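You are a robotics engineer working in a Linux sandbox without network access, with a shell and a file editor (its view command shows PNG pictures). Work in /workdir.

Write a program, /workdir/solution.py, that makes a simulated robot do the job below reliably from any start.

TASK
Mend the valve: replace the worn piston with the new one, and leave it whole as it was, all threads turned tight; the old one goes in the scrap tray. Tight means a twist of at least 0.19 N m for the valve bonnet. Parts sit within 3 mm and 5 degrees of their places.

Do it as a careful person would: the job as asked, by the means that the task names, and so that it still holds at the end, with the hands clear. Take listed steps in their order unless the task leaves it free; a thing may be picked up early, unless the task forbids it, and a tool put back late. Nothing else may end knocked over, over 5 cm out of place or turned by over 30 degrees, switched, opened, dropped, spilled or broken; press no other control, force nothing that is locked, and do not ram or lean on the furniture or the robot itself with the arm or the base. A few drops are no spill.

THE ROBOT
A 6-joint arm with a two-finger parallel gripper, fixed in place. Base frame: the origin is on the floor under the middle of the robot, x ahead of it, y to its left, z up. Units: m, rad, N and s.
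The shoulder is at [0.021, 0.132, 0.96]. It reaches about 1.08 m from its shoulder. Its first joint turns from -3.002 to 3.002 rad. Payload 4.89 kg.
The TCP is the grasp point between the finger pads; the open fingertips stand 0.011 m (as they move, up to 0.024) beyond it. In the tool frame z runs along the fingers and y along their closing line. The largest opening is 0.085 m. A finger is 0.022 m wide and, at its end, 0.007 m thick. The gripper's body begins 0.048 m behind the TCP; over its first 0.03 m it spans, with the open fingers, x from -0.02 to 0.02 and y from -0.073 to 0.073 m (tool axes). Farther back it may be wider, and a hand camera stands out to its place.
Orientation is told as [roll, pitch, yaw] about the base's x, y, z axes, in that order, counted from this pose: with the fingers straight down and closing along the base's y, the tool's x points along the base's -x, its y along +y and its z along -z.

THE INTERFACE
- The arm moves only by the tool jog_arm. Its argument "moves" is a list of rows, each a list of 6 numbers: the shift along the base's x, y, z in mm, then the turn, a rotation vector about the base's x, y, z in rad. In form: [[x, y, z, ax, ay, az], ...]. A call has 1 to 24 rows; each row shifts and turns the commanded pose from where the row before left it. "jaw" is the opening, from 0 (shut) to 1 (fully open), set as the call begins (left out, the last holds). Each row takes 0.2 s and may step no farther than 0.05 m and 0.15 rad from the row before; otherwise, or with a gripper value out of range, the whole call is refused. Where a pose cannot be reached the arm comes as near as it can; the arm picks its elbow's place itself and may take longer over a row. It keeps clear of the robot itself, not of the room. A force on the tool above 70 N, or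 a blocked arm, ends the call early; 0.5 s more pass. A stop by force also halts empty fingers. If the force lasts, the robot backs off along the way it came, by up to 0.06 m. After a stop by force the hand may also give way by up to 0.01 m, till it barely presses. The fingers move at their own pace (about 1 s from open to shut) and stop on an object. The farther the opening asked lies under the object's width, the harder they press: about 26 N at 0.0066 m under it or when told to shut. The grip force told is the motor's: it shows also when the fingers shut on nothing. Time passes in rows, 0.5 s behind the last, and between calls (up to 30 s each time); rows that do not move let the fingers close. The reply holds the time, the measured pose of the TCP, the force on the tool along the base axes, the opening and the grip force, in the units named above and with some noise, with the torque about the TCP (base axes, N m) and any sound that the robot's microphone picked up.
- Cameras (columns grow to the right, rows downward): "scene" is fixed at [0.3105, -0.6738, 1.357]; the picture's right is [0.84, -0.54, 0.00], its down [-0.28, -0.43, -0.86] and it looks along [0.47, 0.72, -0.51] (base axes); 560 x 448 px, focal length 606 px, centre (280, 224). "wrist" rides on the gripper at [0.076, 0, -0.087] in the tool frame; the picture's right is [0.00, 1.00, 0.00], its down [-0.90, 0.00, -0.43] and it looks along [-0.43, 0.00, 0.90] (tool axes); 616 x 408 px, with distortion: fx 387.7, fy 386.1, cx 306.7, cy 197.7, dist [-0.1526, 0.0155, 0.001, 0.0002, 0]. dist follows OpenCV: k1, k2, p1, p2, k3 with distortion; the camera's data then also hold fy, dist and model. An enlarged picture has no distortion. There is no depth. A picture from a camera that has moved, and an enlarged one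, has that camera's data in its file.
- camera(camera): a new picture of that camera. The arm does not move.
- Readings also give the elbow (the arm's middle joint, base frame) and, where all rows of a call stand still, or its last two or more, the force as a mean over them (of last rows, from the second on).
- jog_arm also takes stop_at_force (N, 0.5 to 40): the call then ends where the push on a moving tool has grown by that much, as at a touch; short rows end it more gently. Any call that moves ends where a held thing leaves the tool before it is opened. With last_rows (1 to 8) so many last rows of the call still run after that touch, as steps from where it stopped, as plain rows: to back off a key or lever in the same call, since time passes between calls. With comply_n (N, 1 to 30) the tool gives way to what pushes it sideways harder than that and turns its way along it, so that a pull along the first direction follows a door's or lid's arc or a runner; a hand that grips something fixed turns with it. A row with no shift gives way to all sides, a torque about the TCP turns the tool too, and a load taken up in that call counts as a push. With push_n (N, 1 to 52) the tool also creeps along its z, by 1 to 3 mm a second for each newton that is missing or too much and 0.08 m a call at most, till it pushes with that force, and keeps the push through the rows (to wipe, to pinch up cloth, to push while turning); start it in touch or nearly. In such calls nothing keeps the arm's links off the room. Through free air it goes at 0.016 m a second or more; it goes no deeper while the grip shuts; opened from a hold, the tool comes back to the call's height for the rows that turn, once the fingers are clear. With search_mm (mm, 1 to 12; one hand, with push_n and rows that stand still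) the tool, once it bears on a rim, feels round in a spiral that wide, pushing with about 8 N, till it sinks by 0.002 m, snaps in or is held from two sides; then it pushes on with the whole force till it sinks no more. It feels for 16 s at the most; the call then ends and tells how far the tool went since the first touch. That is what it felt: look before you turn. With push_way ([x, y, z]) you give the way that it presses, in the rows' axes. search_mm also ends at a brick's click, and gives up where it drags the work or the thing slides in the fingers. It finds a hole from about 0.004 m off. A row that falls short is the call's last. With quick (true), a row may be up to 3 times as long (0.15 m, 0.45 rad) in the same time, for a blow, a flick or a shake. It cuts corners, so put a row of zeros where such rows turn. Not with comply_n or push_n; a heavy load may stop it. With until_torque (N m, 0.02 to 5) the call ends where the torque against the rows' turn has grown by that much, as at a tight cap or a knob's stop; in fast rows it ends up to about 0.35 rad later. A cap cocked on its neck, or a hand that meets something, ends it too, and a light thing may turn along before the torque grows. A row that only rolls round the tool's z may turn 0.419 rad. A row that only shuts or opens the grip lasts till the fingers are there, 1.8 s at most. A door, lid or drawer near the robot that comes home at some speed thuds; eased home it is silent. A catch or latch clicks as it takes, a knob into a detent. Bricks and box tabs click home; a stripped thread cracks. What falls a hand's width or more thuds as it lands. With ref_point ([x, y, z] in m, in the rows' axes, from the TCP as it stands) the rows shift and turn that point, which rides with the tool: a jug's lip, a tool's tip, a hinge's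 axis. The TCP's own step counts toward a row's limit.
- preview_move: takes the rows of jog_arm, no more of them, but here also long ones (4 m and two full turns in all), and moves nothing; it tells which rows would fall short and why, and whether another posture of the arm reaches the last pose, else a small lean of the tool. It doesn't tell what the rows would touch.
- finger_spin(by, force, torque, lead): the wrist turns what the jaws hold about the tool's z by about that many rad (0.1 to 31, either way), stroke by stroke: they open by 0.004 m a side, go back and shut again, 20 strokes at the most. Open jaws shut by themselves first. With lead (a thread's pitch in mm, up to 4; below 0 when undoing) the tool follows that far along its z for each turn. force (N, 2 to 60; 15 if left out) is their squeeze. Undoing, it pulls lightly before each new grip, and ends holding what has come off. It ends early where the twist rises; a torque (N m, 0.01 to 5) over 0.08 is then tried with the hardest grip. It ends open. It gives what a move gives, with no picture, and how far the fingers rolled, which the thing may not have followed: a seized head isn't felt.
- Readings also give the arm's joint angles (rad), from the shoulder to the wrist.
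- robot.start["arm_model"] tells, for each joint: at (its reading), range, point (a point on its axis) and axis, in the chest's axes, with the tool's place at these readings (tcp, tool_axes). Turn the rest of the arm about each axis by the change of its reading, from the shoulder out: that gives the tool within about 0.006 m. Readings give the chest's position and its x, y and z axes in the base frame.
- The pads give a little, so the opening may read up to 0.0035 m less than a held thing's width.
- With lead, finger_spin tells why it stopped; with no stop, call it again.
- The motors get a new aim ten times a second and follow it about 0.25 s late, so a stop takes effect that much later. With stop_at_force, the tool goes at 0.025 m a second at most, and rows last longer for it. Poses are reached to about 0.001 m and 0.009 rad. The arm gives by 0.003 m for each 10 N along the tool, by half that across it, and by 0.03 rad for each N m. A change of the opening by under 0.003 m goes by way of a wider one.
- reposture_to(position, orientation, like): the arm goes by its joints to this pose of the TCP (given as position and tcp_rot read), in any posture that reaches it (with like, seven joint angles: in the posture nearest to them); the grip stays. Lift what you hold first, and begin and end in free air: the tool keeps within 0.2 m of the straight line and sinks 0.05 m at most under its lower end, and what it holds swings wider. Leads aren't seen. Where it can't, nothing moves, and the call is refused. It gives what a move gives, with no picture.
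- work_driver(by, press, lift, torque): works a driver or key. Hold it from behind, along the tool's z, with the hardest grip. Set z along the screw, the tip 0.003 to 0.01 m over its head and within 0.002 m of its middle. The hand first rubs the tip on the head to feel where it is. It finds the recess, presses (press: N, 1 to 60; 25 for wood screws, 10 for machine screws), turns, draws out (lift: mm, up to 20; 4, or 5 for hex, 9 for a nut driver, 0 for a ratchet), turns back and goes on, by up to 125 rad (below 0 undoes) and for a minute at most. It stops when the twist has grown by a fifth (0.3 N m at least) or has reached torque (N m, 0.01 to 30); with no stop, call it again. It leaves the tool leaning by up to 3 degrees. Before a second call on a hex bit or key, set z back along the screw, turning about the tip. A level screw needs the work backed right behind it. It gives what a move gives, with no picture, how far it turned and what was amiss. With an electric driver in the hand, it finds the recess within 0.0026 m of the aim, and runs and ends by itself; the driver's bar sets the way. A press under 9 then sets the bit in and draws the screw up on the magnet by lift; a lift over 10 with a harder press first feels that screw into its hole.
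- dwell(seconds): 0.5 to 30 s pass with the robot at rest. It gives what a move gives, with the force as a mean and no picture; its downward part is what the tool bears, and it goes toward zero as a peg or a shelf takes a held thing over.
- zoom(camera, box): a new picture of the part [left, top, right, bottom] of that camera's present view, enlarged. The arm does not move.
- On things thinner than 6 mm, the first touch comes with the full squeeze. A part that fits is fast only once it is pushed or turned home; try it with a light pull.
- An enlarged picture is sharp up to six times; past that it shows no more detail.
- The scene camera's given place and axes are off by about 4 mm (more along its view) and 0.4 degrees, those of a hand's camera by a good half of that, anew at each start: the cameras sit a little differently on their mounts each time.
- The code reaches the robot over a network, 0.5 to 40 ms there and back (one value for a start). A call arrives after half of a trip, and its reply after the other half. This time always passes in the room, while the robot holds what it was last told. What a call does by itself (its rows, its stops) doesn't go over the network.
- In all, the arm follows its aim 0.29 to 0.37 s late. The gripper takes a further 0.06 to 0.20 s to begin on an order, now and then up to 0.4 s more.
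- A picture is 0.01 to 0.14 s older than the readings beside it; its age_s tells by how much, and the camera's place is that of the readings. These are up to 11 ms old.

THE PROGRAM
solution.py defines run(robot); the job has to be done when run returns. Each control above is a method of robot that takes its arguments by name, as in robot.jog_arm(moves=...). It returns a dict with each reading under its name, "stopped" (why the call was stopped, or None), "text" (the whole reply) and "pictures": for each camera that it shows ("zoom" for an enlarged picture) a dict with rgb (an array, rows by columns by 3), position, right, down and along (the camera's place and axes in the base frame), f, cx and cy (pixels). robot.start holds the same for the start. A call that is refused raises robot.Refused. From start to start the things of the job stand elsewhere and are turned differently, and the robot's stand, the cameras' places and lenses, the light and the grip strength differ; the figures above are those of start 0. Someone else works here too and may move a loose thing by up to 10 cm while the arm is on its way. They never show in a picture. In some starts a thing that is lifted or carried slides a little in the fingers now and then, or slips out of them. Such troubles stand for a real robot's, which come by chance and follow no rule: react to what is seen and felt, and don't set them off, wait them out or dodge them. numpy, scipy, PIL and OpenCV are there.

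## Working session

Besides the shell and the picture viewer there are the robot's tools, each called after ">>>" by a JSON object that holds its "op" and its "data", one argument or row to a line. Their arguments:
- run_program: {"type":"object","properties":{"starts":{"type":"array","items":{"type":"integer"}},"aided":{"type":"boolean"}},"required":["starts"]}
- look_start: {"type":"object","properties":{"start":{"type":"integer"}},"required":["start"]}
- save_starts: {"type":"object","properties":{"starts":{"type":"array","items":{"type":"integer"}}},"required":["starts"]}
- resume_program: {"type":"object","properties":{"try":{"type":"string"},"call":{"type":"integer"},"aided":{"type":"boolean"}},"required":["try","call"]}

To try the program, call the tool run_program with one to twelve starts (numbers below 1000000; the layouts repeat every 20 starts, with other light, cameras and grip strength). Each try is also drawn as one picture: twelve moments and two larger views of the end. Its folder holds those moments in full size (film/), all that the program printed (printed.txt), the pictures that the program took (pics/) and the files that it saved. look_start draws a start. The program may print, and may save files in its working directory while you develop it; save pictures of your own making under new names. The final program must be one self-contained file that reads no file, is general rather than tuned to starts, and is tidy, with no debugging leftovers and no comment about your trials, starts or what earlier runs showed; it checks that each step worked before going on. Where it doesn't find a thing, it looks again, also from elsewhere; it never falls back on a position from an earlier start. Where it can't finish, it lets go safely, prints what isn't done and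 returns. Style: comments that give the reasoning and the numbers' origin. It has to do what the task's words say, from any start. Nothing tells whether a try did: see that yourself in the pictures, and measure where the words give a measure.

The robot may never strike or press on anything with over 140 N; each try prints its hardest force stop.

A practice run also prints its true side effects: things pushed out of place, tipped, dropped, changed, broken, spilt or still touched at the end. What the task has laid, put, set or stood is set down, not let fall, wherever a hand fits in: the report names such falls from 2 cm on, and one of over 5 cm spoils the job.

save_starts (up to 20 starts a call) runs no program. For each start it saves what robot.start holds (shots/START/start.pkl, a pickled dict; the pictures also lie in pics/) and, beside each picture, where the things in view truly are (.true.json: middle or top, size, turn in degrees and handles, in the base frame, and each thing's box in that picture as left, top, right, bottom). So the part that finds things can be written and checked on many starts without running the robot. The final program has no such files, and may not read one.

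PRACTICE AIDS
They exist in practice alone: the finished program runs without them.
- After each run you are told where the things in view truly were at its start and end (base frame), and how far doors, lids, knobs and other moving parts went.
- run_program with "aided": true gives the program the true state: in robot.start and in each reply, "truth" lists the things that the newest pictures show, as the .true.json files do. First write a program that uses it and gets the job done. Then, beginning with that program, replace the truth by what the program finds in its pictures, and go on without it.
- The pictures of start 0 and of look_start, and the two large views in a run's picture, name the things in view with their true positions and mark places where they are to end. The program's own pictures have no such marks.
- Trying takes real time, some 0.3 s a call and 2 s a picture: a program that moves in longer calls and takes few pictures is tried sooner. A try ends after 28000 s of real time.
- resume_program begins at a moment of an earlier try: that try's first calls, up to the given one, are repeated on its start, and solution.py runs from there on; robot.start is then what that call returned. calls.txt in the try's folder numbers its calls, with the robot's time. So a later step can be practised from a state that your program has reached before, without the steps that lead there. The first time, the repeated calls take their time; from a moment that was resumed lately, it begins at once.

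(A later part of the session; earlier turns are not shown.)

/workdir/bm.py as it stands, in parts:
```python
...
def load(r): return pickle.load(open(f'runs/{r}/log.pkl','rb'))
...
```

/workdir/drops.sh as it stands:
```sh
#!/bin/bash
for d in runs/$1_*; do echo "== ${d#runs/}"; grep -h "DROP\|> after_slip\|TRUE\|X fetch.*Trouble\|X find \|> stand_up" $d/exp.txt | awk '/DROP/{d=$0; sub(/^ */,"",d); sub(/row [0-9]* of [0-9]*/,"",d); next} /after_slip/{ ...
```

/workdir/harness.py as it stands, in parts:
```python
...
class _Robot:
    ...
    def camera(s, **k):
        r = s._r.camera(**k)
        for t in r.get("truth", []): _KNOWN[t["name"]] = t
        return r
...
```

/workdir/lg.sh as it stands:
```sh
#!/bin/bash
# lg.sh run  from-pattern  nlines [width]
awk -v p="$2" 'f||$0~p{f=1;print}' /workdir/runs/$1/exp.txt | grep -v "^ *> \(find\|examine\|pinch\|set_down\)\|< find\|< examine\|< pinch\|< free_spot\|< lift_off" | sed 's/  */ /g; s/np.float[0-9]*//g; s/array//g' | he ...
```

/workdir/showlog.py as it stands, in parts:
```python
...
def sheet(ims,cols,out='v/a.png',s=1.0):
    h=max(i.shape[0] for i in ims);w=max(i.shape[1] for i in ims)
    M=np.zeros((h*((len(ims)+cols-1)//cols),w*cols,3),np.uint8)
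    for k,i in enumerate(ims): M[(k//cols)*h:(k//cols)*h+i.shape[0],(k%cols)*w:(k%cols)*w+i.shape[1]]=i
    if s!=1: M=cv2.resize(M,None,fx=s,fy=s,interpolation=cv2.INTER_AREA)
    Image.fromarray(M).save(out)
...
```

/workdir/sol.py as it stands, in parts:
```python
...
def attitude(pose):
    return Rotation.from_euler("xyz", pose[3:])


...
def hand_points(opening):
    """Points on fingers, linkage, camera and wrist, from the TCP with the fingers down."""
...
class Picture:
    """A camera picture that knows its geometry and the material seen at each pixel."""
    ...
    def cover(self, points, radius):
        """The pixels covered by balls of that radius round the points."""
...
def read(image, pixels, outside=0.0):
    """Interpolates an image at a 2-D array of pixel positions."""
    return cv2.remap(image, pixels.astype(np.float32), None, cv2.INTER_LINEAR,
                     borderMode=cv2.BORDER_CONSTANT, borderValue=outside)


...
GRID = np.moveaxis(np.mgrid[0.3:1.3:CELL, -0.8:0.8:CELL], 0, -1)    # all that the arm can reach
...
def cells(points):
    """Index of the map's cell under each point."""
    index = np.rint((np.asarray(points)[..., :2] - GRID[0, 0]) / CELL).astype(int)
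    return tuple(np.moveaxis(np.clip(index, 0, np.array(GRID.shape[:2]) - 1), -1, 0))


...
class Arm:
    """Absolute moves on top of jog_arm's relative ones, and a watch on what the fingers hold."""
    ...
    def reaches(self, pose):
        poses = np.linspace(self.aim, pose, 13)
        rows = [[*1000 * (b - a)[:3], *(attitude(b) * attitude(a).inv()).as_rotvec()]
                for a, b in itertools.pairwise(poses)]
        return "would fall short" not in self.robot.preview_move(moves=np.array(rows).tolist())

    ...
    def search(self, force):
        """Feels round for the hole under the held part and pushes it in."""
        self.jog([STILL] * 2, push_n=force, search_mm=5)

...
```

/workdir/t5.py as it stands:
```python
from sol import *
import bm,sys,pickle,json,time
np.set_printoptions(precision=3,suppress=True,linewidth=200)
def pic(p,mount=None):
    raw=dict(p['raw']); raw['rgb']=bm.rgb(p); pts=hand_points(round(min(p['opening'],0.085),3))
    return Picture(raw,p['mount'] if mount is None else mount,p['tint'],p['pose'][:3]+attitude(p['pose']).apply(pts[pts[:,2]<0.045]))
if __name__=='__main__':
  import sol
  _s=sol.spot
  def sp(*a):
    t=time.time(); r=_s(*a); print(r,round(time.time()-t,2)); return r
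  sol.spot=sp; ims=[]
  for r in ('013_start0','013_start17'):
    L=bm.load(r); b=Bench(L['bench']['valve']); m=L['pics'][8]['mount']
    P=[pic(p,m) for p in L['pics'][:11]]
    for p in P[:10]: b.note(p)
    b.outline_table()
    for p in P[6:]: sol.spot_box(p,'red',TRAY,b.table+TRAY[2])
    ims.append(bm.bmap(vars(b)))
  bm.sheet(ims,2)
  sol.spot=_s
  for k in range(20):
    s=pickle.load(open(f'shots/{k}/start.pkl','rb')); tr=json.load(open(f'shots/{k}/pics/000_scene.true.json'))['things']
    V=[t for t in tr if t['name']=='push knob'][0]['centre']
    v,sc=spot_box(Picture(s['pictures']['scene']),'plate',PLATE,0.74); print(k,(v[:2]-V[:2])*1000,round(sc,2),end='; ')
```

>>> {"op": "run_program", "data": {
  "starts": [112,113,114,115,116,117,118,119,120,121,122,123],
  "aided": true
}}

```text
start 112: the program ran to its end; ended at 148 s after 101 calls; force stops 0; side effects: fv button on the floor; picture: runs/019_start112/film.png
truly, at the start (base frame, m): new piston middle [0.654, -0.058, 0.771], turned 160.0 degrees; chrome rose middle [0.74, 0.1, 0.821], turned -90.0 degrees; push knob middle [0.74, 0.1, 0.848], turned -90.0 degrees; scrap top [0.777, -0.202, 0.744], turned -110.0 degrees
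truly, at the end (base frame, m): new piston middle [0.654, -0.058, 0.771], turned 160.0 degrees; chrome rose middle [0.74, 0.1, 0.821], turned -90.0 degrees; valve bonnet middle [0.74, 0.1, 0.825], turned -90.0 degrees; scrap top [0.777, -0.202, 0.744], turned -110.0 degrees
the knob slipped
Stopped: the knob is not to be seen.  Not done: take off the knob, take off the rose, take off the bonnet, take off the spring, put the worn piston in the tray, fit the new piston, fit the spring, fit the bonnet, fit the rose, fit the knob, check the tray.
robot time 148.0 real 260 pics 28

start 113: the program ran to its end; ended at 1018 s after 530 calls; force stops 0; side effects: none; picture: runs/019_start113/film.png
truly, at the start (base frame, m): new piston middle [0.69, -0.22, 0.771], turned -83.0 degrees; chrome rose middle [0.74, -0.05, 0.821], turned -90.0 degrees; push knob middle [0.74, -0.05, 0.848], turned -90.0 degrees; scrap top [0.79, -0.32, 0.744], turned -90.0 degrees
truly, at the end (base frame, m): new piston middle [0.739, -0.05, 0.797], turned -82.0 degrees; valve spring middle [0.74, -0.05, 0.813], turned -79.0 degrees; chrome rose middle [0.603, 0.231, 0.754], turned -82.0 degrees; valve bonnet middle [0.599, -0.049, 0.76], turned -52.0 degrees; push knob middle [0.721, 0.171, 0.752], turned -90.0 degrees; worn piston middle [0.784, -0.296, 0.775], turned -90.0 degrees; scrap top [0.79, -0.32, 0.744], turned -90.0 degrees
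the knob slipped
the rose slipped
the bonnet slipped
standing the bonnet up
standing the bonnet up
standing the bonnet up
standing the bonnet up
standing the bonnet up
standing the bonnet up
standing the bonnet up
standing the bonnet up
standing the bonnet up
standing the bonnet up
Stopped: the bonnet cannot be gripped.  Not done: fit the bonnet, fit the rose, fit the knob, check the tray.
robot time 1017.9 real 1536 pics 97

start 114: the program ran to its end; ended at 203 s after 134 calls; force stops 0; side effects: fv button on the floor; picture: runs/019_start114/film.png
truly, at the start (base frame, m): new piston middle [0.562, -0.167, 0.771], turned -105.0 degrees; chrome rose middle [0.74, 0.05, 0.821], turned -90.0 degrees; push knob middle [0.74, 0.05, 0.848], turned -90.0 degrees; scrap top [0.89, -0.204, 0.744], turned -76.0 degrees
truly, at the end (base frame, m): new piston middle [0.562, -0.167, 0.771], turned -105.0 degrees; chrome rose middle [0.74, 0.05, 0.821], turned -90.0 degrees; valve bonnet middle [0.74, 0.05, 0.825], turned -90.0 degrees; scrap top [0.89, -0.204, 0.744], turned -76.0 degrees
the knob slipped
standing the knob up
the knob slipped
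Stopped: the knob is not to be seen.  Not done: take off the knob, take off the rose, take off the bonnet, take off the spring, put the worn piston in the tray, fit the new piston, fit the spring, fit the bonnet, fit the rose, fit the knob, check the tray.
robot time 203.1 real 392 pics 33

start 115: the program ran to its end; ended at 336 s after 189 calls; force stops 0; side effects: none; picture: runs/019_start115/film.png
truly, at the start (base frame, m): new piston middle [0.667, -0.109, 0.771], turned -19.0 degrees; chrome rose middle [0.79, 0.05, 0.821], turned -90.0 degrees; push knob middle [0.79, 0.05, 0.848], turned -90.0 degrees; scrap top [0.779, -0.209, 0.744], turned -91.0 degrees
truly, at the end (base frame, m): new piston middle [0.667, -0.109, 0.771], turned -19.0 degrees; chrome rose middle [0.67, 0.061, 0.754], turned -107.0 degrees; valve bonnet middle [0.79, 0.05, 0.825], turned -90.0 degrees; push knob middle [0.769, 0.273, 0.752], turned 111.0 degrees; scrap top [0.779, -0.209, 0.744], turned -91.0 degrees
the knob slipped
standing the knob up
the rose slipped
standing the rose up
Stopped: the rose cannot be gripped as it lies.  Not done: take off the rose, take off the bonnet, take off the spring, put the worn piston in the tray, fit the new piston, fit the spring, fit the bonnet, fit the rose, fit the knob, check the tray.
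robot time 335.8 real 723 pics 40

start 116: the program ran to its end; ended at 548 s after 305 calls; force stops 2, the hardest at 93 N; side effects: none; picture: runs/019_start116/film.png
truly, at the start (base frame, m): new piston middle [0.776, -0.386, 0.771], turned -107.0 degrees; chrome rose middle [0.84, -0.05, 0.821], turned -90.0 degrees; push knob middle [0.84, -0.05, 0.848], turned -90.0 degrees; scrap top [0.906, -0.296, 0.744], turned -69.0 degrees
truly, at the end (base frame, m): new piston middle [0.776, -0.386, 0.771], turned -107.0 degrees; valve spring middle [0.841, -0.05, 0.813], turned -90.0 degrees; chrome rose middle [0.704, 0.233, 0.754], turned -79.0 degrees; valve bonnet middle [0.724, -0.054, 0.76], turned -11.0 degrees; push knob middle [0.819, 0.17, 0.752], turned -67.0 degrees; worn piston middle [0.84, -0.05, 0.797], turned -90.0 degrees; scrap top [0.906, -0.296, 0.744], turned -69.0 degrees
the knob slipped
the knob slipped
the rose slipped
the bonnet slipped
standing the bonnet up
the bonnet slipped
standing the bonnet up
standing the bonnet up
Stopped: the bonnet is stuck.  Not done: take off the bonnet, take off the spring, put the worn piston in the tray, fit the new piston, fit the spring, fit the bonnet, fit the rose, fit the knob, check the tray.
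robot time 548.4 real 920 pics 53

start 117: the program ran to its end; ended at 669 s after 357 calls; force stops 0; side effects: fv bonnet on the floor; picture: runs/019_start117/film.png
truly, at the start (base frame, m): new piston middle [0.889, 0.105, 0.771], turned -87.0 degrees; chrome rose middle [0.79, 0.05, 0.821], turned -90.0 degrees; push knob middle [0.79, 0.05, 0.848], turned -90.0 degrees; scrap top [0.752, -0.238, 0.744], turned -73.0 degrees
truly, at the end (base frame, m): new piston middle [0.889, 0.105, 0.771], turned -87.0 degrees; valve spring middle [0.791, 0.05, 0.813], turned -111.0 degrees; chrome rose middle [0.655, 0.334, 0.754], turned -53.0 degrees; valve bonnet middle [0.189, 0.211, 0.02], turned -97.0 degrees; push knob middle [0.77, 0.271, 0.752], turned -35.0 degrees; worn piston middle [0.79, 0.05, 0.797], turned -90.0 degrees; scrap top [0.752, -0.238, 0.744], turned -73.0 degrees
the knob slipped
the rose slipped
standing the rose up
the rose slipped
the bonnet slipped
the bonnet slipped
Stopped: the bonnet is not to be seen.  Not done: take off the bonnet, take off the spring, put the worn piston in the tray, fit the new piston, fit the spring, fit the bonnet, fit the rose, fit the knob, check the tray.
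robot time 669.0 real 1342 pics 70

start 118: the program ran to its end; ended at 1079 s after 651 calls; force stops 0; side effects: none; picture: runs/019_start118/film.png
truly, at the start (base frame, m): new piston middle [0.8, -0.256, 0.771], turned -126.0 degrees; chrome rose middle [0.79, -0.1, 0.821], turned -90.0 degrees; push knob middle [0.79, -0.1, 0.848], turned -90.0 degrees; scrap top [0.873, -0.402, 0.744], turned -73.0 degrees
truly, at the end (base frame, m): chrome rose middle [0.79, -0.1, 0.821], turned -90.0 degrees; worn piston middle [0.856, -0.373, 0.775], turned -90.0 degrees; scrap top [0.873, -0.402, 0.744], turned -73.0 degrees; scrap tray middle [0.873, -0.402, 0.757], turned -73.0 degrees
the knob slipped
the knob slipped
standing the knob up
the rose slipped
the bonnet slipped
the bonnet slipped
the rose slipped
The valve is mended.
robot time 1078.9 real 1526 pics 94

start 119: the program ran to its end; ended at 1534 s after 873 calls; force stops 0; side effects: none; picture: runs/019_start119/film.png
truly, at the start (base frame, m): new piston middle [0.72, -0.186, 0.771], turned -8.0 degrees; chrome rose middle [0.89, -0.1, 0.821], turned -90.0 degrees; push knob middle [0.89, -0.1, 0.848], turned -90.0 degrees; scrap top [0.829, -0.344, 0.744], turned -58.0 degrees
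truly, at the end (base frame, m): chrome rose middle [0.891, -0.1, 0.821], turned -44.0 degrees; push knob middle [0.89, -0.1, 0.848], turned -101.0 degrees; worn piston middle [0.81, -0.324, 0.775], turned -89.0 degrees; scrap top [0.829, -0.344, 0.744], turned -58.0 degrees
the knob slipped
the rose slipped
standing the rose up
the rose slipped
standing the rose up
the bonnet slipped
standing the bonnet up
the bonnet slipped
the spring slipped
the bonnet slipped
the knob slipped
The valve is mended.
robot time 1533.6 real 2227 pics 128

start 120: the program ran to its end; ended at 1313 s after 749 calls; force stops 0; side effects: none; picture: runs/019_start120/film.png
truly, at the start (base frame, m): new piston middle [0.694, -0.01, 0.771], turned 69.0 degrees; chrome rose middle [0.79, 0.1, 0.821], turned -90.0 degrees; push knob middle [0.79, 0.1, 0.848], turned -90.0 degrees; scrap top [0.782, -0.239, 0.744], turned -145.0 degrees
truly, at the end (base frame, m): chrome rose middle [0.789, 0.1, 0.821], turned -96.0 degrees; push knob middle [0.79, 0.1, 0.848], turned 168.0 degrees; worn piston middle [0.753, -0.251, 0.775], turned -90.0 degrees; scrap top [0.782, -0.239, 0.744], turned -145.0 degrees
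the knob slipped
the rose slipped
the bonnet slipped
standing the bonnet up
the bonnet slipped
the rose slipped
the knob slipped
standing the knob up
standing the knob up
The valve is mended.
robot time 1313.4 real 1913 pics 109

start 121: the program ran to its end; ended at 210 s after 176 calls; force stops 0; side effects: none; picture: runs/019_start121/film.png
truly, at the start (base frame, m): new piston middle [0.73, -0.153, 0.771], turned 53.0 degrees; chrome rose middle [0.84, 0.0, 0.821], turned -90.0 degrees; push knob middle [0.84, 0.0, 0.848], turned -90.0 degrees; scrap top [0.906, -0.233, 0.744], turned -79.0 degrees
truly, at the end (base frame, m): new piston middle [0.73, -0.153, 0.771], turned 53.0 degrees; chrome rose middle [0.84, 0.0, 0.821], turned -90.0 degrees; valve bonnet middle [0.84, 0.0, 0.825], turned -90.0 degrees; scrap top [0.906, -0.233, 0.744], turned -79.0 degrees
the knob slipped
Stopped: the knob is not to be seen.  Not done: take off the knob, take off the rose, take off the bonnet, take off the spring, put the worn piston in the tray, fit the new piston, fit the spring, fit the bonnet, fit the rose, fit the knob, check the tray.
robot time 210.0 real 473 pics 38

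start 122: the program ran to its end; ended at 924 s after 518 calls; force stops 0; side effects: fv bonnet on the floor; picture: runs/019_start122/film.png
truly, at the start (base frame, m): new piston middle [0.619, -0.257, 0.771], turned -77.0 degrees; chrome rose middle [0.79, -0.1, 0.821], turned -90.0 degrees; push knob middle [0.79, -0.1, 0.848], turned -90.0 degrees; scrap top [0.799, -0.346, 0.744], turned -92.0 degrees
truly, at the end (base frame, m): new piston middle [0.791, -0.1, 0.797], turned -77.0 degrees; valve spring middle [0.791, -0.101, 0.813], turned -99.0 degrees; chrome rose middle [0.655, 0.186, 0.754], turned -90.0 degrees; push knob middle [0.768, 0.122, 0.752], turned -22.0 degrees; worn piston middle [0.795, -0.312, 0.775], turned -90.0 degrees; scrap top [0.799, -0.346, 0.744], turned -92.0 degrees
the knob slipped
standing the knob up
the bonnet slipped
standing the bonnet up
standing the bonnet up
the bonnet slipped
Stopped: the bonnet is not to be seen.  Not done: fit the bonnet, fit the rose, fit the knob, check the tray.
robot time 924.4 real 1455 pics 93

start 123: the program ran to its end; ended at 513 s after 269 calls; force stops 0; side effects: none; picture: runs/019_start123/film.png
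truly, at the start (base frame, m): new piston middle [0.55, -0.158, 0.771], turned 104.0 degrees; chrome rose middle [0.74, -0.05, 0.821], turned -90.0 degrees; push knob middle [0.74, -0.05, 0.848], turned -90.0 degrees; scrap top [0.703, -0.313, 0.744], turned -55.0 degrees
truly, at the end (base frame, m): new piston middle [0.55, -0.158, 0.771], turned 104.0 degrees; chrome rose middle [0.602, 0.231, 0.754], turned -75.0 degrees; valve bonnet middle [0.74, -0.05, 0.831], turned -141.0 degrees; push knob middle [0.72, 0.17, 0.752], turned -90.0 degrees; scrap top [0.703, -0.313, 0.744], turned -55.0 degrees
the knob slipped
the rose slipped
the rose slipped
the bonnet slipped
Stopped: the bonnet is not to be seen.  Not done: take off the bonnet, take off the spring, put the worn piston in the tray, fit the new piston, fit the spring, fit the bonnet, fit the rose, fit the knob, check the tray.
robot time 513.3 real 1103 pics 54
```

```bash
cd /workdir; ./drops.sh 019
```

```text
== 019_start112
DROP knob V+ [-0.084 0. 0.122] -> LOST
 FETCHFAIL
== 019_start113
DROP knob V+ [-0.096 0.016 0.102] -> [ 0.5 -0.1 0.3] tilt 0 
DROP rose V+ [-0.111 0.015 0.108] -> [ 1.8 -0.8 -4.2] tilt 5 
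DROP bonnet V+ [-0.011 0. 0.141] -> [ 0.5 -0.1 0.3] tilt 122  su su su su su su su su su su
 FETCHFAIL
== 019_start114
DROP knob V+ [-0.091 -0. 0.113] -> [11.4 0.5 1.4] tilt 83  su
DROP knob V+ [-0.1 0.014 0.114] -> LOST
 FETCHFAIL
== 019_start115
DROP knob V+ [-0.046 -0. 0.147] -> [-2.4 1.8 0.2] tilt 83  su
DROP rose V+ [-0.058 0.002 0.162] -> [ 0.8 -0.3 0.1] tilt 180  su
 FETCHFAIL
== 019_start116
DROP knob V+ [-0.073 -0.001 0.132] -> [1.2 0.1 0.7] tilt 180 
DROP rose V+ [-0.11 0.017 0.11 ] -> [ 0.8 0.5 -3.8] tilt 5 
DROP bonnet V+ [-0.076 0.002 0.126] -> [23.4 -0.6 -0.8] tilt 136  su
DROP bonnet V+ [-0.089 0.01 0.1 ] -> [0.2 0.2 0.6] tilt 122  su su
 FETCHFAIL
== 019_start117
DROP knob V+ [-0.082 0.001 0.121] -> [ 0.4 -0.1 0.7] tilt 0 
DROP rose V+ [-0.03 0.001 0.161] -> [ 0.9 -0.1 -0.5] tilt 29  su
DROP rose V+ [-0.092 0.06 0.119] -> [0.3 0.1 1.2] tilt 0 
DROP bonnet V+ [-0.031 -0.001 0.138] -> LOST
 FETCHFAIL
== 019_start118
DROP knob V+ [-0.09 0.001 0.114] -> [ 3.1 -0.7 -3.3] tilt 10 
DROP knob V+ [-0.095 0.022 0.095] -> [ 1. -0.7 0.9] tilt 83  su
DROP rose V+ [-0.11 0.018 0.109] -> [ 1.1 0.6 -3.8] tilt 5 
DROP bonnet V+ [-0.06 0.042 0.124] -> [0.2 0.3 0.7] tilt 0 
DROP bonnet V+ [-0.054 0.003 0.139] -> [-0.3 0.4 0.7] tilt 0 
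DROP rose V+ [-0.106 0.009 0.122] -> [-0.4 -0. 1.2] tilt 0 
== 019_start119
DROP knob V+ [-0.095 0.015 0.104] -> [ 0.6 -0.4 0.7] tilt 0 
DROP rose V+ [-0.09 0.001 0.145] -> [ 0.6 0.7 -0.3] tilt 55  su
DROP rose V+ [-0.094 0.009 0.1 ] -> [ 1. -0.3 -0.2] tilt 51  su
DROP bonnet V+ [-0.032 0.032 0.138] -> [ 8.4 -5.1 8.5] tilt 129  su
NATURAL -> [ 0.3 -0.3 0.7] tilt 0 
NATURAL -> [0.5 0.7 0.7] tilt 0 
DROP bonnet V+ [-0.051 0.042 0.137] -> [0.7 0.2 0.7] tilt 0 
DROP knob V+ [-0.085 0.002 0.115] -> [ 0.4 -0.2 0.7] tilt 0 
== 019_start120
DROP knob V+ [-0.096 0.023 0.088] -> [-0. 1.1 1.3] tilt 0 
DROP rose V+ [-0.106 0.009 0.123] -> [0.2 0.4 1.8] tilt 0 
DROP bonnet V+ [-0.083 0.007 0.107] -> [0.3 0.2 0.3] tilt 122  su
DROP bonnet V+ [-0.025 -0.001 0.141] -> [-0.1 0.5 1.3] tilt 0 
DROP rose V+ [-0.045 -0. 0.162] -> [ 0.1 -0.1 -0.2] tilt 0 
DROP knob V+ [-0.078 0.002 0.122] -> [1.4 0.9 1. ] tilt 17  su su
== 019_start121
DROP knob V+ [-0.028 0. 0.147] -> LOST
 FETCHFAIL
== 019_start122
DROP knob V+ [-0.03 -0. 0.148] -> [-0.7 -1.2 1.1] tilt 83  su
DROP bonnet V+ [-0.06 -0.001 0.139] -> [ 1.3 0.1 -0.7] tilt 122  su su
DROP bonnet V+ [0.001 0.004 0.14 ] -> LOST
 FETCHFAIL
== 019_start123
DROP knob V+ [-0.096 0.024 0.09 ] -> [-0.1 0. 0.4] tilt 0 
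DROP rose V+ [-0.099 0.005 0.134] -> [ 0.9 -0.4 -4.1] tilt 5 
DROP rose V+ [-0.111 0.02 0.105] -> [ 1.8 -0.3 -4.1] tilt 5 
DROP bonnet V+ [-0.032 0.031 0.138] -> LOST
 FETCHFAIL
```

```bash
cd /workdir && cat > nat.py <<'E'
import sys,re,glob,pickle,numpy as np
np.set_printoptions(precision=3,suppress=True)
TR={"knob": "push knob", "rose": "chrome rose", "bonnet": "valve bonnet", "spring": "valve spring","worn piston": "worn piston", "new piston": "new piston"}
for pat in sys.argv[1:]:
 for d in sorted(glob.glob('runs/'+pat+'_*')):
  try: L=open(d+'/exp.txt').read().split('\n'); P=pickle.load(open(d+'/log.pkl','rb'))
  except Exception: continue
  V=P['bench']['valve']
  for i,l in enumerate(L):
    if '> after_slip' in l:
        pre=L[max(0,i-7):i]
        if any('DROP' in p for p in pre): continue
        x=[p.strip() for p in pre if p.strip().startswith('X')]
        st=[p.strip() for p in L[:i] if p.startswith('> ')][-1]
        m=re.search(r't([\d.]+) p\[([^\]]*)\]',x[0]); p=np.array(m.group(2).split(),float)
        res=''; pic=None
        for q in L[i:]:
            if q.strip().startswith('pic '): pic=int(q.split()[1])
            if 'TRUE' in q:
                name=re.search('TRUE (.*) err',q).group(1); t=P['pics'][pic]['truth'][TR[name]]; res=f"-> {np.array(t['centre'])-V[:3]} tilt {t['tilt']}"; break
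        print(d[5:],st[2:],x[0].split()[1],np.round(p[:3]-V[:3],3),res)
E
python nat.py 014 015 016 017 019
python - <<'E'
import glob,re,pickle,numpy as np
np.set_printoptions(precision=3,suppress=True)
TR={"knob": "push knob", "rose": "chrome rose", "bonnet": "valve bonnet", "spring": "valve spring","worn piston": "worn piston", "new piston": "new piston"}
for d in sorted(glob.glob('/workdir/runs/019_*')):
  L=open(d+'/exp.txt').read().split('\n'); P=pickle.load(open(d+'/log.pkl','rb')); V=P['bench']['valve']
  for i,l in enumerate(L):
    m=re.search(r'DROP (.*) row.*\[(.*)\]',l)
    if m:
        pic=None
        for q in L[i:]:
            if q.strip().startswith('pic '): pic=int(q.split()[1])
            if 'TRUE' in q: break
        t=P['pics'][pic]['truth'].get(TR[m.group(1)]); c=np.array(t['centre'])-V[:3]; p=np.array(m.group(2).split(),float)
        if np.linalg.norm(c[:2]-p[:2])>0.07 or 'TRUE' not in q: print(d[-3:],m.group(1),p,'->',c,t['tilt'],'' if 'TRUE' in q else 'LOST')
E
```

```text
014_start1 put_on bonnet carry [-0.002 -0.005  0.14 ] -> [-0.216  0.02   0.025] tilt 0
014_start15 take_off bonnet carry [-0.133  0.16   0.052] -> [-0.11   0.11   0.024] tilt 0
014_start7 put_on new piston carry [-0.033  0.003  0.154] -> [-0.104  0.061  0.02 ] tilt 90
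014_start8 put_on bonnet search [0.002 0.003 0.122] 
014_start9 put_on spring carry [-0.031  0.     0.14 ] 
015_start4 take_off knob carry [-0.086  0.001  0.117] -> [-0.182 -0.06   0.011] tilt 0
015_start4 put_on new piston carry [-0.091 -0.111  0.082] -> [-0.121 -0.135  0.02 ] tilt 90
015_start7 put_on bonnet carry [-0.049  0.039  0.135] -> [-0.085  0.061  0.024] tilt 0
015_start7 put_on rose carry [-0.121  0.041  0.064] -> [-0.12   0.098  0.013] tilt 0
015_start8 put_on spring carry [-0.072  0.017  0.094] -> [-0.072  0.028  0.012] tilt 0
015_start9 scrap carry [-0.054 -0.136  0.119] -> [-0.127 -0.074  0.02 ] tilt 90
016_start102 take_off bonnet carry [-0.132  0.157  0.058] -> [-0.129  0.157  0.024] tilt 0
016_start104 scrap carry [ 0.045 -0.223  0.119] -> [ 0.055 -0.157  0.031] tilt 0
016_start105 put_on rose carry [-0.136  0.28   0.052] -> [-0.137  0.279  0.013] tilt 0
016_start105 put_on rose carry [-0.078  0.001  0.155] -> [-0.115  0.019  0.013] tilt 0
016_start106 take_off rose carry [-0.136  0.23   0.052] -> [-0.132  0.194  0.013] tilt 0
016_start107 put_on rose carry [-0.12   0.172  0.052] -> [-0.12   0.234  0.013] tilt 0
016_start111 take_off knob carry [-0.095  0.058  0.039] -> [-0.074  0.104  0.015] tilt 12
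016_start111 take_off rose carry [-0.121  0.076  0.051] -> [-0.121  0.025  0.013] tilt 0
019_start119 take_off bonnet carry [-0.135  0.159  0.058] -> [-0.133  0.159  0.024] tilt 0
019_start119 put_on spring carry [-0.022  0.001  0.135] -> [-0.076  0.01   0.012] tilt 0
112 knob [-0.084  0.     0.122] -> [ 0.075 -0.826 -0.729] 0 LOST
113 bonnet [-0.011  0.     0.141] -> [-0.141  0.001  0.02 ] 122 
114 knob [-0.1    0.014  0.114] -> [-0.727  1.423 -0.718] 83 LOST
115 knob [-0.046 -0.     0.147] -> [-0.068  0.187  0.022] 83 
116 knob [-0.029  0.001  0.148] -> [-0.108 -0.016  0.011] 180 
117 knob [-0.082  0.001  0.121] -> [-0.205 -0.029  0.011] 0 
117 rose [-0.092  0.06   0.119] -> [-0.194  0.054  0.013] 0 
117 bonnet [-0.03  -0.001  0.139] -> [-0.    0.    0.09] 0 LOST
117 bonnet [-0.031 -0.001  0.138] -> [-0.    0.    0.09] 0 LOST
118 bonnet [-0.06   0.042  0.124] -> [-0.203  0.187  0.024] 0 
118 bonnet [-0.054  0.003  0.139] -> [-0.141  0.003  0.024] 0 
119 bonnet [-0.032  0.032  0.138] -> [-0.104  0.07   0.019] 129 
119 bonnet [-0.051  0.042  0.137] -> [-0.133  0.051  0.024] 0 
120 bonnet [-0.083  0.007  0.107] -> [-0.191  0.026  0.019] 122 
120 bonnet [-0.025 -0.001  0.141] -> [-0.245  0.015  0.024] 0 
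121 knob [-0.028  0.     0.147] -> [-0.709 -0.125 -0.672] 83 LOST
122 knob [-0.03  -0.     0.148] -> [-0.148  0.023  0.022] 83 
122 bonnet [-0.06  -0.001  0.139] -> [-0.079 -0.096  0.019] 122 
122 bonnet [0.001 0.004 0.14 ] -> [-0.136  0.163  0.024] 0 LOST
123 bonnet [-0.032  0.031  0.138] -> [-0.     0.     0.091] 0 LOST
```

```bash
cd /workdir && ./lg.sh 019_start123 "DROP bonnet" 60 150 | grep -v "^ pic\|^ X" | head -14; echo; ./lg.sh 019_start113 "DROP bonnet" 90 170 | grep -v "^ pic\|^ X\|fit.* up" | head -22; echo; ./lg.sh 019_start116 "DROP bonnet" 190 190 | grep -v "^ pic\|^ X\|fit.* up" | head -44; python - <<'E'
import pickle
print([pickle.load(open(f'/workdir/shots/{k}/start.pkl','rb'))['chest position'] for k in range(0,20,3)])
E
```

```text
 DROP bonnet row 0 of 17 V+ [-0.032 0.031 0.138]
 > after_slip 
 > lift_off bonnet
 fit bonnet 1 up P([ 0.7745 -0.0391 0.7718] tilt 0 head 0) q 0.15
 fit bonnet 4 any P([ 0.7396 -0.0407 0.8324] tilt 20 head 89) q 0.09
 < feel 0.8404 8 = False | t401.2 p[ 0.7409 -0.0497 0.8399 0.007 0. 0.004 ] o0.0623 F[-0.9, 0.9, -1.0] Tz0.0
 < shut_on 0.0380 = False | t405.2 p[ 0.7401 -0.0511 0.8432 -0.011 -0.005 -0.002 ] o0.0502 F[0.2, -3.3, 4.6] Tz0.01
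 > fetch bonnet
 fit bonnet 1 up P([ 0.7412 -0.0517 0.7718] tilt 0 head 0) q 0.00
 fit bonnet 4 any P([ 0.7415 -0.0503 0.8297] tilt 3 head -1) q 0.08
 fit bonnet 1 up P([ 0.7744 -0.0503 0.7718] tilt 0 head 0) q 0.09
 fit bonnet 4 any P([ 0.7409 -0.0502 0.8302] tilt 3 head -2) q 0.08
X take_off Trouble('the bonnet is not to be seen') | t485.6 p[ 0.7385 0.0316 0.8875 -0.548 0. 0.007 ] o0.0848 F[-0.8, -0.9, 0.5] Tz0.02
> withdraw 

 DROP bonnet row 16 of 19 V+ [-0.011 0. 0.141]
 > after_slip 
 > take_off bonnet
 > lift_off bonnet
 fit bonnet 4 any P([ 0.7398 -0.0531 0.8092] tilt 12 head -109) q 0.00
 < feel 0.8403 8 = False | t540.5 p[ 0.74 -0.0504 0.8399 0. 0.002 0.005 ] o0.0618 F[0.4, -0.8, 0.1] Tz-0.02
 < shut_on 0.0380 = False | t542.0 p[ 0.74 -0.0504 0.84 0. 0.002 0.005 ] o0.0253 F[-0.2, 0.3, 0.7] Tz0.0
 > fetch bonnet
 fit bonnet 4 any P([ 0.7388 -0.0481 0.8089] tilt 12 head 116) q 0.00
 fit bonnet 4 any P([ 0.5995 -0.0491 0.7603] tilt 119 head -1) q 0.81
 TRUE bonnet err mm [ 0.5 -0.1 0.3] tilt 122 yaw -52.0
 > stand_up bonnet P([ 0.5995 -0.0491 0.7603] tilt 119 head -1)
 grips 55 ([ 0.6155 -0.0495 0.7688 0. 0.6981 -0.0214],0.0380,-0.6981) cpu 0.2
 < feel 0.7688 8 = True | t620.1 p[ 0.6148 -0.0502 0.7716 -0.007 0.677 -0.028 ] o0.062 F[-2.4, -0.2, 1.9] Tz-0.01
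 fit bonnet 4 any P([ 0.5995 -0.0489 0.7602] tilt 119 head -2) q 0.81
 TRUE bonnet err mm [0.5 0.1 0.2] tilt 122 yaw -52.0
 > stand_up bonnet P([ 0.5995 -0.0489 0.7602] tilt 119 head -2)
 grips 55 ([ 0.6155 -0.0494 0.7686 0. 0.6981 -0.0299],0.0380,-0.6981) cpu 0.1
 < feel 0.7686 8 = True | t663.9 p[ 0.6146 -0.0488 0.7744 -0.002 0.698 -0.028 ] o0.0622 F[-0.4, 0.0, 0.0] Tz0.0
 fit bonnet 4 any P([ 0.5994 -0.0491 0.7604] tilt 119 head -2) q 0.81
 TRUE bonnet err mm [ 0.4 -0.1 0.4] tilt 122 yaw -52.0
 > stand_up bonnet P([ 0.5994 -0.0491 0.7604] tilt 119 head -2)

 DROP bonnet row 3 of 18 V+ [-0.076 0.002 0.126]
 > after_slip 
 > lift_off bonnet
 > fetch bonnet
 fit bonnet 4 any P([ 0.7954 -0.0536 0.7602] tilt 132 head -9) q 0.68
 TRUE bonnet err mm [23.4 -0.6 -0.8] tilt 136 yaw -12.0
 > stand_up bonnet P([ 0.7954 -0.0536 0.7602] tilt 132 head -9)
 grips 46 ([ 0.7858 -0.0521 0.7805 0. 0. -0.1647],0.0590,-0.6981) cpu 0.2
 < feel 0.7805 8 = False | t421.1 p[ 0.7853 -0.0513 0.7776 -0.002 0.003 -0.166 ] o0.0852 F[0.3, 0.5, 0.9] Tz-0.01
 < shut_on 0.0590 = True | t424.4 p[ 0.7857 -0.0524 0.7798 0.001 -0.003 -0.165 ] o0.061 F[-1.2, 1.2, 0.0] Tz0.01
 < feel 0.8665 25 = False | t429.9 p[ 0.7862 -0.0519 0.8639 0.003 -0.003 -0.165 ] o0.061 F[0.2, 0.7, -1.9] Tz0.0
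 DROP bonnet row 2 of 22 V+ [-0.089 0.01 0.1 ]
 > after_slip 
 > lift_off bonnet
 > fetch bonnet
 fit bonnet 4 any P([ 0.7302 -0.0538 0.7606] tilt 119 head 7) q 0.82
 TRUE bonnet err mm [0.2 0.2 0.6] tilt 122 yaw -2.0
 > stand_up bonnet P([ 0.7302 -0.0538 0.7606] tilt 119 head 7)
 grips 55 ([ 0.7228 -0.0548 0.7777 0. 0.6981 0.1238],0.0590,-0.6981) cpu 0.1
 < feel 0.7777 8 = True | t493.4 p[ 0.7234 -0.0556 0.781 -0.005 0.684 0.124 ] o0.0851 F[-0.5, 0.4, -0.1] Tz0.01
 fit bonnet 4 any P([ 0.7302 -0.0536 0.7606] tilt 119 head 7) q 0.82
 TRUE bonnet err mm [0.2 0.4 0.6] tilt 122 yaw -2.0
 > stand_up bonnet P([ 0.7302 -0.0536 0.7606] tilt 119 head 7)
 grips 55 ([ 0.7228 -0.0546 0.7777 0. 0.6981 0.1299],0.0590,-0.6981) cpu 0.1
 < feel 0.7777 8 = False | t536.2 p[ 0.7227 -0.0548 0.7798 -0.003 0.673 0.126 ] o0.0851 F[-1.1, 0.7, 6.5] Tz0.06
 !! ['stops so far: 1, the hardest at 93 N', 'stopped in row 1: the force on the tool passed its limit at 93 N (the readings are from after the stop); the commanded pose is now the measured 
 < shut_on 0.0590 = True | t540.9 p[ 0.7148 -0.0546 0.7866 -0.005 0.669 0.126 ] o0.0576 F[-6.4, 0.6, 9.1] Tz0.03
 !! ['stops so far: 2, the hardest at 93 N', 'stopped in row 1: the force on the tool passed its limit at 75 N (the readings are from after the stop); the commanded pose is now the measured 
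 < feel 0.7886 25 = True | t541.5 p[ 0.7152 -0.0543 0.7844 -0.007 0.67 0.126 ] o0.0576 F[-4.9, -0.1, 5.7] Tz0.03
X take_off Trouble('the bonnet is stuck') | t541.5 p[ 0.7152 -0.0543 0.7844 -0.007 0.67 0.126 ] o0.0576 F[-4.9, -0.1, 5.7] Tz0.03
> withdraw 
 !! ['stops so far: 2, the hardest at 93 N'] | t542.2 p[ 0.7175 -0.0548 0.7791 -0.003 0.686 0.127 ] o0.0576 F[0.3, 0.6, -1.0] Tz0.02
 < feel 0.7590 3 = True | t542.2 p[ 0.7175 -0.0548 0.7791 -0.003 0.686 0.127 ] o0.0576 F[0.3, 0.6, -1.0] Tz0.02
 !! ['stops so far: 2, the hardest at 93 N'] | t543.4 p[ 0.7175 -0.0548 0.7799 -0.004 0.691 0.129 ] o0.0773 F[0.0, 0.6, 0.8] Tz0.01
 !! ['stops so far: 2, the hardest at 93 N'] | t544.4 p[ 0.7175 -0.0548 0.78 -0.004 0.691 0.129 ] o0.0852 F[0.2, 0.5, -0.5] Tz-0.01
 !! ['stops so far: 2, the hardest at 93 N'] | t548.4 p[ 0.57 -0.206 1.0974 0.002 0.021 0.004 ] o0.0852 F[-0.7, 0.5, 0.1] Tz-0.05
[[-0.0, 0.0001, 0.96], [0.0001, 0.0001, 0.9599], [-0.0001, -0.0, 0.96], [-0.0001, -0.0001, 0.96], [-0.0, 0.0001, 0.9599], [0.0001, 0.0001, 0.96], [-0.0002, 0.0001, 0.9599]]
```

```bash
cd /workdir && ls runs/019_start116/film runs/019_start113/film; awk '$2>484 && $2<543' runs/019_start116/calls.txt | tr '\n' ';'; echo; awk '$2>610 && $2<623' runs/019_start113/calls.txt | tr '\n' ';'
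```

```text
runs/019_start113/film:
00_0s.png
01_35s.png
02_60s.png
03_113s.png
04_144s.png
05_233s.png
06_289s.png
07_400s.png
08_495s.png
09_739s.png
10_874s.png
11_1018s.png

runs/019_start116/film:
00_0s.png
01_28s.png
02_45s.png
03_68s.png
04_110s.png
05_132s.png
06_180s.png
07_214s.png
08_292s.png
09_361s.png
10_436s.png
11_548s.png
272 484.2 s preview_move;273 487.4 s jog_arm;274 488.2 s jog_arm;275 489.1 s jog_arm;276 489.9 s jog_arm;277 493.4 s jog_arm;278 494.9 s jog_arm;279 494.9 s preview_move;280 497.1 s jog_arm;281 497.2 s camera;282 497.8 s preview_move;283 499.6 s jog_arm;284 499.7 s camera;285 500.1 s preview_move;286 502.5 s jog_arm;287 502.6 s camera;288 503.0 s preview_move;289 505.5 s jog_arm;290 505.5 s camera;291 527.0 s preview_move;292 530.2 s jog_arm;293 531.1 s jog_arm;294 531.9 s jog_arm;295 532.7 s jog_arm;296 536.2 s jog_arm;297 537.0 s jog_arm;298 537.8 s jog_arm;299 538.6 s jog_arm;300 540.9 s jog_arm;301 541.5 s jog_arm;302 542.2 s jog_arm;
354 612.6 s jog_arm;355 613.5 s jog_arm;356 614.4 s jog_arm;357 615.3 s jog_arm;358 620.1 s jog_arm;359 621.6 s jog_arm;360 621.6 s preview_move;
```

```bash
cd /workdir && cat > solution.py <<'E'
from PIL import Image
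import numpy as np
def run(robot):
    for c in ("scene","wrist"):
        r=robot.camera(camera=c); Image.fromarray(np.asarray(r["pictures"][c]["rgb"])).save(c+".png")
    print(r["text"][:600])
E
```

```text
(no output)
```

>>> {"op": "resume_program", "data": {
  "try": "019_start116",
  "call": 299,
  "aided": true
}}

```text
start 116: the program ran to its end; ended at 539 s after 2 calls; force stops 0; side effects: fv spring is still touched; fv bonnet is still touched; picture: runs/020_start116/film.png
truly, at the start (base frame, m): new piston middle [0.776, -0.386, 0.771], turned -107.0 degrees; chrome rose middle [0.84, -0.05, 0.821], turned -90.0 degrees; push knob middle [0.84, -0.05, 0.848], turned -90.0 degrees; scrap top [0.906, -0.296, 0.744], turned -69.0 degrees
truly, at the end (base frame, m): new piston middle [0.776, -0.386, 0.771], turned -107.0 degrees; valve spring middle [0.841, -0.05, 0.813], turned -90.0 degrees; valve bonnet middle [0.745, -0.014, 0.76], turned -101.0 degrees; worn piston middle [0.84, -0.05, 0.797], turned -90.0 degrees; scrap tray middle [0.906, -0.296, 0.757], turned -69.0 degrees; valve leaflet middle [1.136, -0.076, 0.873], turned -100.0 degrees
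taken
```

View /workdir/runs/020_start116/film.png

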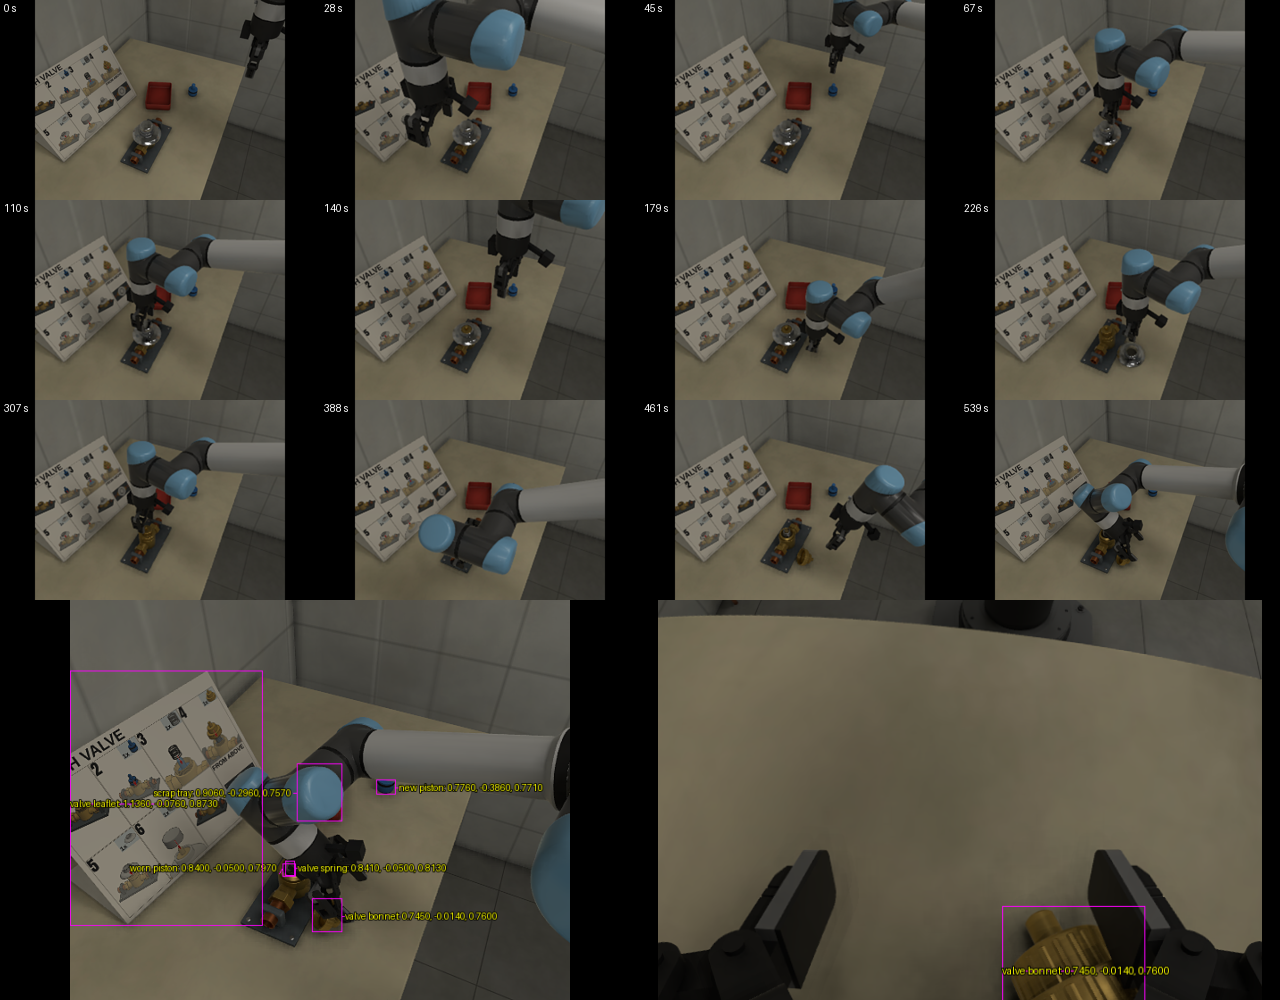

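```bash
cd /workdir && cat > solution.py <<'E'
import numpy as np, pickle
def run(robot):
    out=[]
    for k in range(2):
        r=robot.camera(camera="scene"); p=r["pictures"]["scene"]; tcp=np.array(robot.start["position"] if k==0 else last["position"])
        rot=(robot.start if k==0 else last)["tcp_rot"]
        d=np.array([p["right"],p["down"],p["along"]])@(tcp+[0.05*(k==0),0,0.11]-np.array(p["position"])); u,v=p["cx"]+p["f"]*d[0]/d[2],p["cy"]+p["f"]*d[1]/d[2]
        z=robot.zoom(camera="scene",box=[int(u-100),int(v-90),int(u+100),int(v+90)])["pictures"]["zoom"]
        out.append((dict(z),np.r_[tcp,rot]))
        last=robot.jog_arm(moves=[[-8,0,20,0,0,0]]*4+[[0,0,0,0,-0.13,0]]*5+[[0]*6]*2)
    pickle.dump(out,open("z.pkl","wb"))
E
```

```text
(no output)
```

>>> {"op": "resume_program", "data": {
  "try": "019_start116",
  "call": 299,
  "aided": true
}}

```text
start 116: the program ran to its end; ended at 545 s after 6 calls; force stops 0; side effects: none; picture: runs/021_start116/film.png
truly, at the start (base frame, m): new piston middle [0.776, -0.386, 0.771], turned -107.0 degrees; chrome rose middle [0.84, -0.05, 0.821], turned -90.0 degrees; push knob middle [0.84, -0.05, 0.848], turned -90.0 degrees; scrap top [0.906, -0.296, 0.744], turned -69.0 degrees
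truly, at the end (base frame, m): new piston middle [0.776, -0.386, 0.771], turned -107.0 degrees; valve spring middle [0.841, -0.05, 0.813], turned -90.0 degrees; chrome rose middle [0.702, 0.232, 0.754], turned -91.0 degrees; valve bonnet middle [0.745, -0.014, 0.76], turned -101.0 degrees; worn piston middle [0.84, -0.05, 0.797], turned -90.0 degrees; scrap top [0.906, -0.296, 0.744], turned -69.0 degrees; scrap tray middle [0.906, -0.296, 0.757], turned -69.0 degrees
```

```bash
cd /workdir && cat > t11.py <<'E'
from t7 import *
ims=[]
for z,pose in pickle.load(open('runs/021_start116/z.pkl','rb')):
    P=Picture(z,tint=np.zeros(2)); im=np.clip(np.asarray(z['rgb'])*2.0,0,255).astype(np.uint8)
    pts=pose[:3]+attitude(pose).apply(hand_points(0.085)); m=P.cover(pts,0.0005); m=cv2.morphologyEx(m,cv2.MORPH_CLOSE,np.ones((21,21),np.uint8))
    cs,_=cv2.findContours(m,cv2.RETR_EXTERNAL,cv2.CHAIN_APPROX_NONE); cv2.drawContours(im,cs,-1,(0,255,0),1); ims.append(im); print(pose,im.shape,z['f'],np.linalg.norm(pose[:3]-z['position']))
    q=pts-[0.8405,-0.05,0.741]; k=np.hypot(q[:,0],q[:,1])<0.016; print(q[k,2].min() if k.any() else None)
bm.sheet(ims,2)
E
python t11.py
```

```text
[ 0.72 -0.05  0.78  0.01  0.71  0.13] (448, 560, 3) 1329.9 0.8806168008844709
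0.10148995436774133
[ 0.69 -0.06  0.86 -0.07  0.11  0.1 ] (448, 560, 3) 1329.9 0.8149708522395142
None
```

View /workdir/v/a.png

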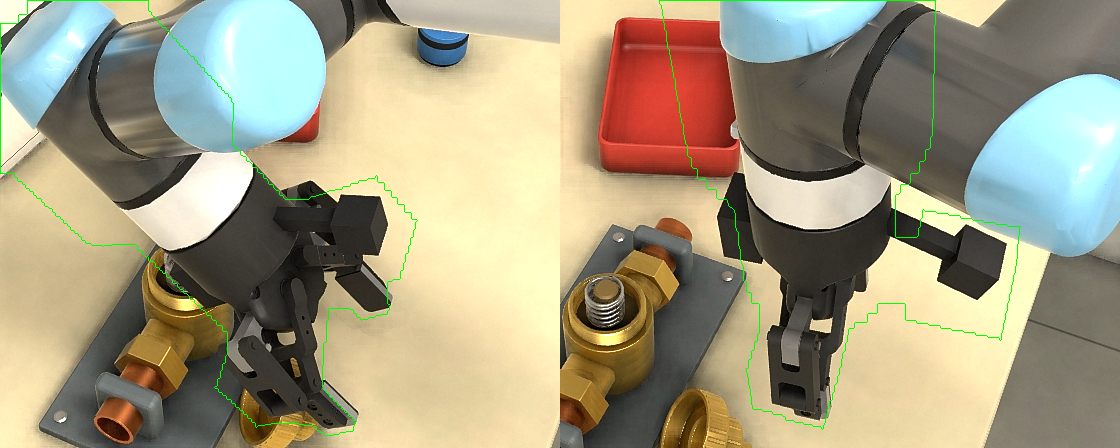

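```bash
cd /workdir && cat sol.py > solution.py && cat >> solution.py <<'E'
def run(robot):
    arm=Arm(robot)
    for z in (0.76,0.82,0.9,0.95):
      out=[]
      for ang,pitch in ((0,0),(-0.3,0),(0.4,0),(0,-0.35),(0,-0.7),(0,0.35)):
        lo,hi=0.7,1.2
        for _ in range(8):
            m=(lo+hi)/2
            if arm.reaches(np.array([m*math.cos(ang),m*math.sin(ang),z,0,pitch,0])): lo=m
            else: hi=m
        out.append(round(lo,3))
      print(z,out)
E
```

```text
(no output)
```

>>> {"op": "run_program", "data": {
  "starts": [0],
  "aided": true
}}

```text
start 0: the program ran to its end; ended at 8 s after 192 calls; force stops 0; side effects: none; picture: runs/022_start0/film.png
truly, at the start (base frame, m): new piston middle [0.694, -0.01, 0.771], turned 69.0 degrees; chrome rose middle [0.79, 0.1, 0.821], turned -90.0 degrees; push knob middle [0.79, 0.1, 0.848], turned -90.0 degrees; scrap top [0.782, -0.239, 0.744], turned -145.0 degrees
truly, at the end (base frame, m): new piston middle [0.694, -0.01, 0.771], turned 69.0 degrees; chrome rose middle [0.79, 0.1, 0.821], turned -90.0 degrees; push knob middle [0.79, 0.1, 0.848], turned -90.0 degrees; scrap top [0.782, -0.239, 0.744], turned -145.0 degrees
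0.76 [0.989, 0.985, 0.983, 1.065, 1.116, 0.899]
0.82 [0.983, 0.979, 0.977, 1.063, 1.12, 0.893]
0.9 [0.97, 0.966, 0.966, 1.055, 1.118, 0.876]
0.95 [0.958, 0.954, 0.952, 1.046, 1.114, 0.862]
```

```bash
cd /workdir && python - <<'E'
import glob,pickle,numpy as np
from sol import *
seen={}
for d in sorted(glob.glob('runs/01[4569]_*')):
    k=int(d.split('start')[1])%20
    if k in seen: continue
    b=pickle.load(open(d+'/log.pkl','rb'))['bench']
    if b is None or b['tray'] is None: continue
    V=b['valve']; i,j=cells(V[:2]); row=b['leaflet'][:,j]; top=b['top']
    xs=GRID[:,j,0]; ys=GRID[i,:,1]; ly=GRID[...,1][b['leaflet']>0]
    seen[k]=f"V {V[:2].round(2)} leaflet dx {xs[row>0].min()-V[0] if (row>0).any() else -1:.3f} y {ly.min()-V[1]:.2f}..{ly.max()-V[1]:.2f} front {xs[top[:,j]].min()-V[0]:.2f} back {GRID[...,0][top].max()-V[0]:.2f} sides {ys[top[i]].min()-V[1]:.2f} {ys[top[i]].max()-V[1]:.2f}"
for k in sorted(seen): print(k,seen[k])
E
```

```text
0 V [0.79 0.1 ] leaflet dx 0.155 y -0.22..0.20 front -0.26 back 0.45 sides -0.65 0.65
1 V [ 0.84 -0.  ] leaflet dx 0.204 y -0.28..0.15 front -0.25 back 0.45 sides -0.65 0.65
2 V [ 0.79 -0.1 ] leaflet dx 0.140 y -0.26..0.17 front -0.26 back 0.45 sides -0.65 0.66
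3 V [ 0.74 -0.05] leaflet dx 0.115 y -0.23..0.25 front -0.26 back 0.45 sides -0.65 0.65
4 V [ 0.74 -0.05] leaflet dx 0.235 y -0.19..0.24 front -0.26 back 0.47 sides -0.65 0.65
5 V [0.74 0.05] leaflet dx 0.215 y -0.33..0.13 front -0.26 back 0.45 sides -0.65 0.65
6 V [0.89 0.05] leaflet dx 0.165 y -0.12..0.33 front -0.26 back 0.40 sides -0.65 0.65
7 V [ 0.79 -0.1 ] leaflet dx 0.110 y -0.15..0.34 front -0.26 back 0.45 sides -0.65 0.65
8 V [0.74 0.  ] leaflet dx 0.190 y -0.28..0.16 front -0.26 back 0.45 sides -0.65 0.65
9 V [ 0.84 -0.05] leaflet dx 0.115 y -0.12..0.33 front -0.26 back 0.45 sides -0.65 0.66
10 V [0.69 0.  ] leaflet dx 0.139 y -0.25..0.19 front -0.26 back 0.45 sides -0.65 0.65
11 V [0.79 0.05] leaflet dx 0.164 y -0.11..0.38 front -0.26 back 0.45 sides -0.65 0.66
12 V [0.74 0.1 ] leaflet dx 0.205 y -0.27..0.16 front -0.26 back 0.45 sides -0.65 0.65
13 V [ 0.74 -0.05] leaflet dx -0.050 y -0.30..0.13 front -0.26 back 0.45 sides -0.65 0.65
14 V [0.74 0.05] leaflet dx 0.144 y -0.08..0.36 front -0.25 back 0.45 sides -0.65 0.65
15 V [0.79 0.05] leaflet dx 0.180 y -0.19..0.26 front -0.26 back 0.46 sides -0.65 0.66
16 V [ 0.84 -0.05] leaflet dx 0.210 y -0.26..0.20 front -0.26 back 0.45 sides -0.65 0.65
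17 V [0.79 0.05] leaflet dx 0.159 y -0.20..0.24 front -0.25 back 0.46 sides -0.65 0.65
18 V [ 0.79 -0.1 ] leaflet dx 0.164 y -0.11..0.36 front -0.26 back 0.45 sides -0.65 0.65
19 V [ 0.89 -0.1 ] leaflet dx 0.150 y -0.24..0.24 front -0.26 back 0.40 sides -0.64 0.66
```

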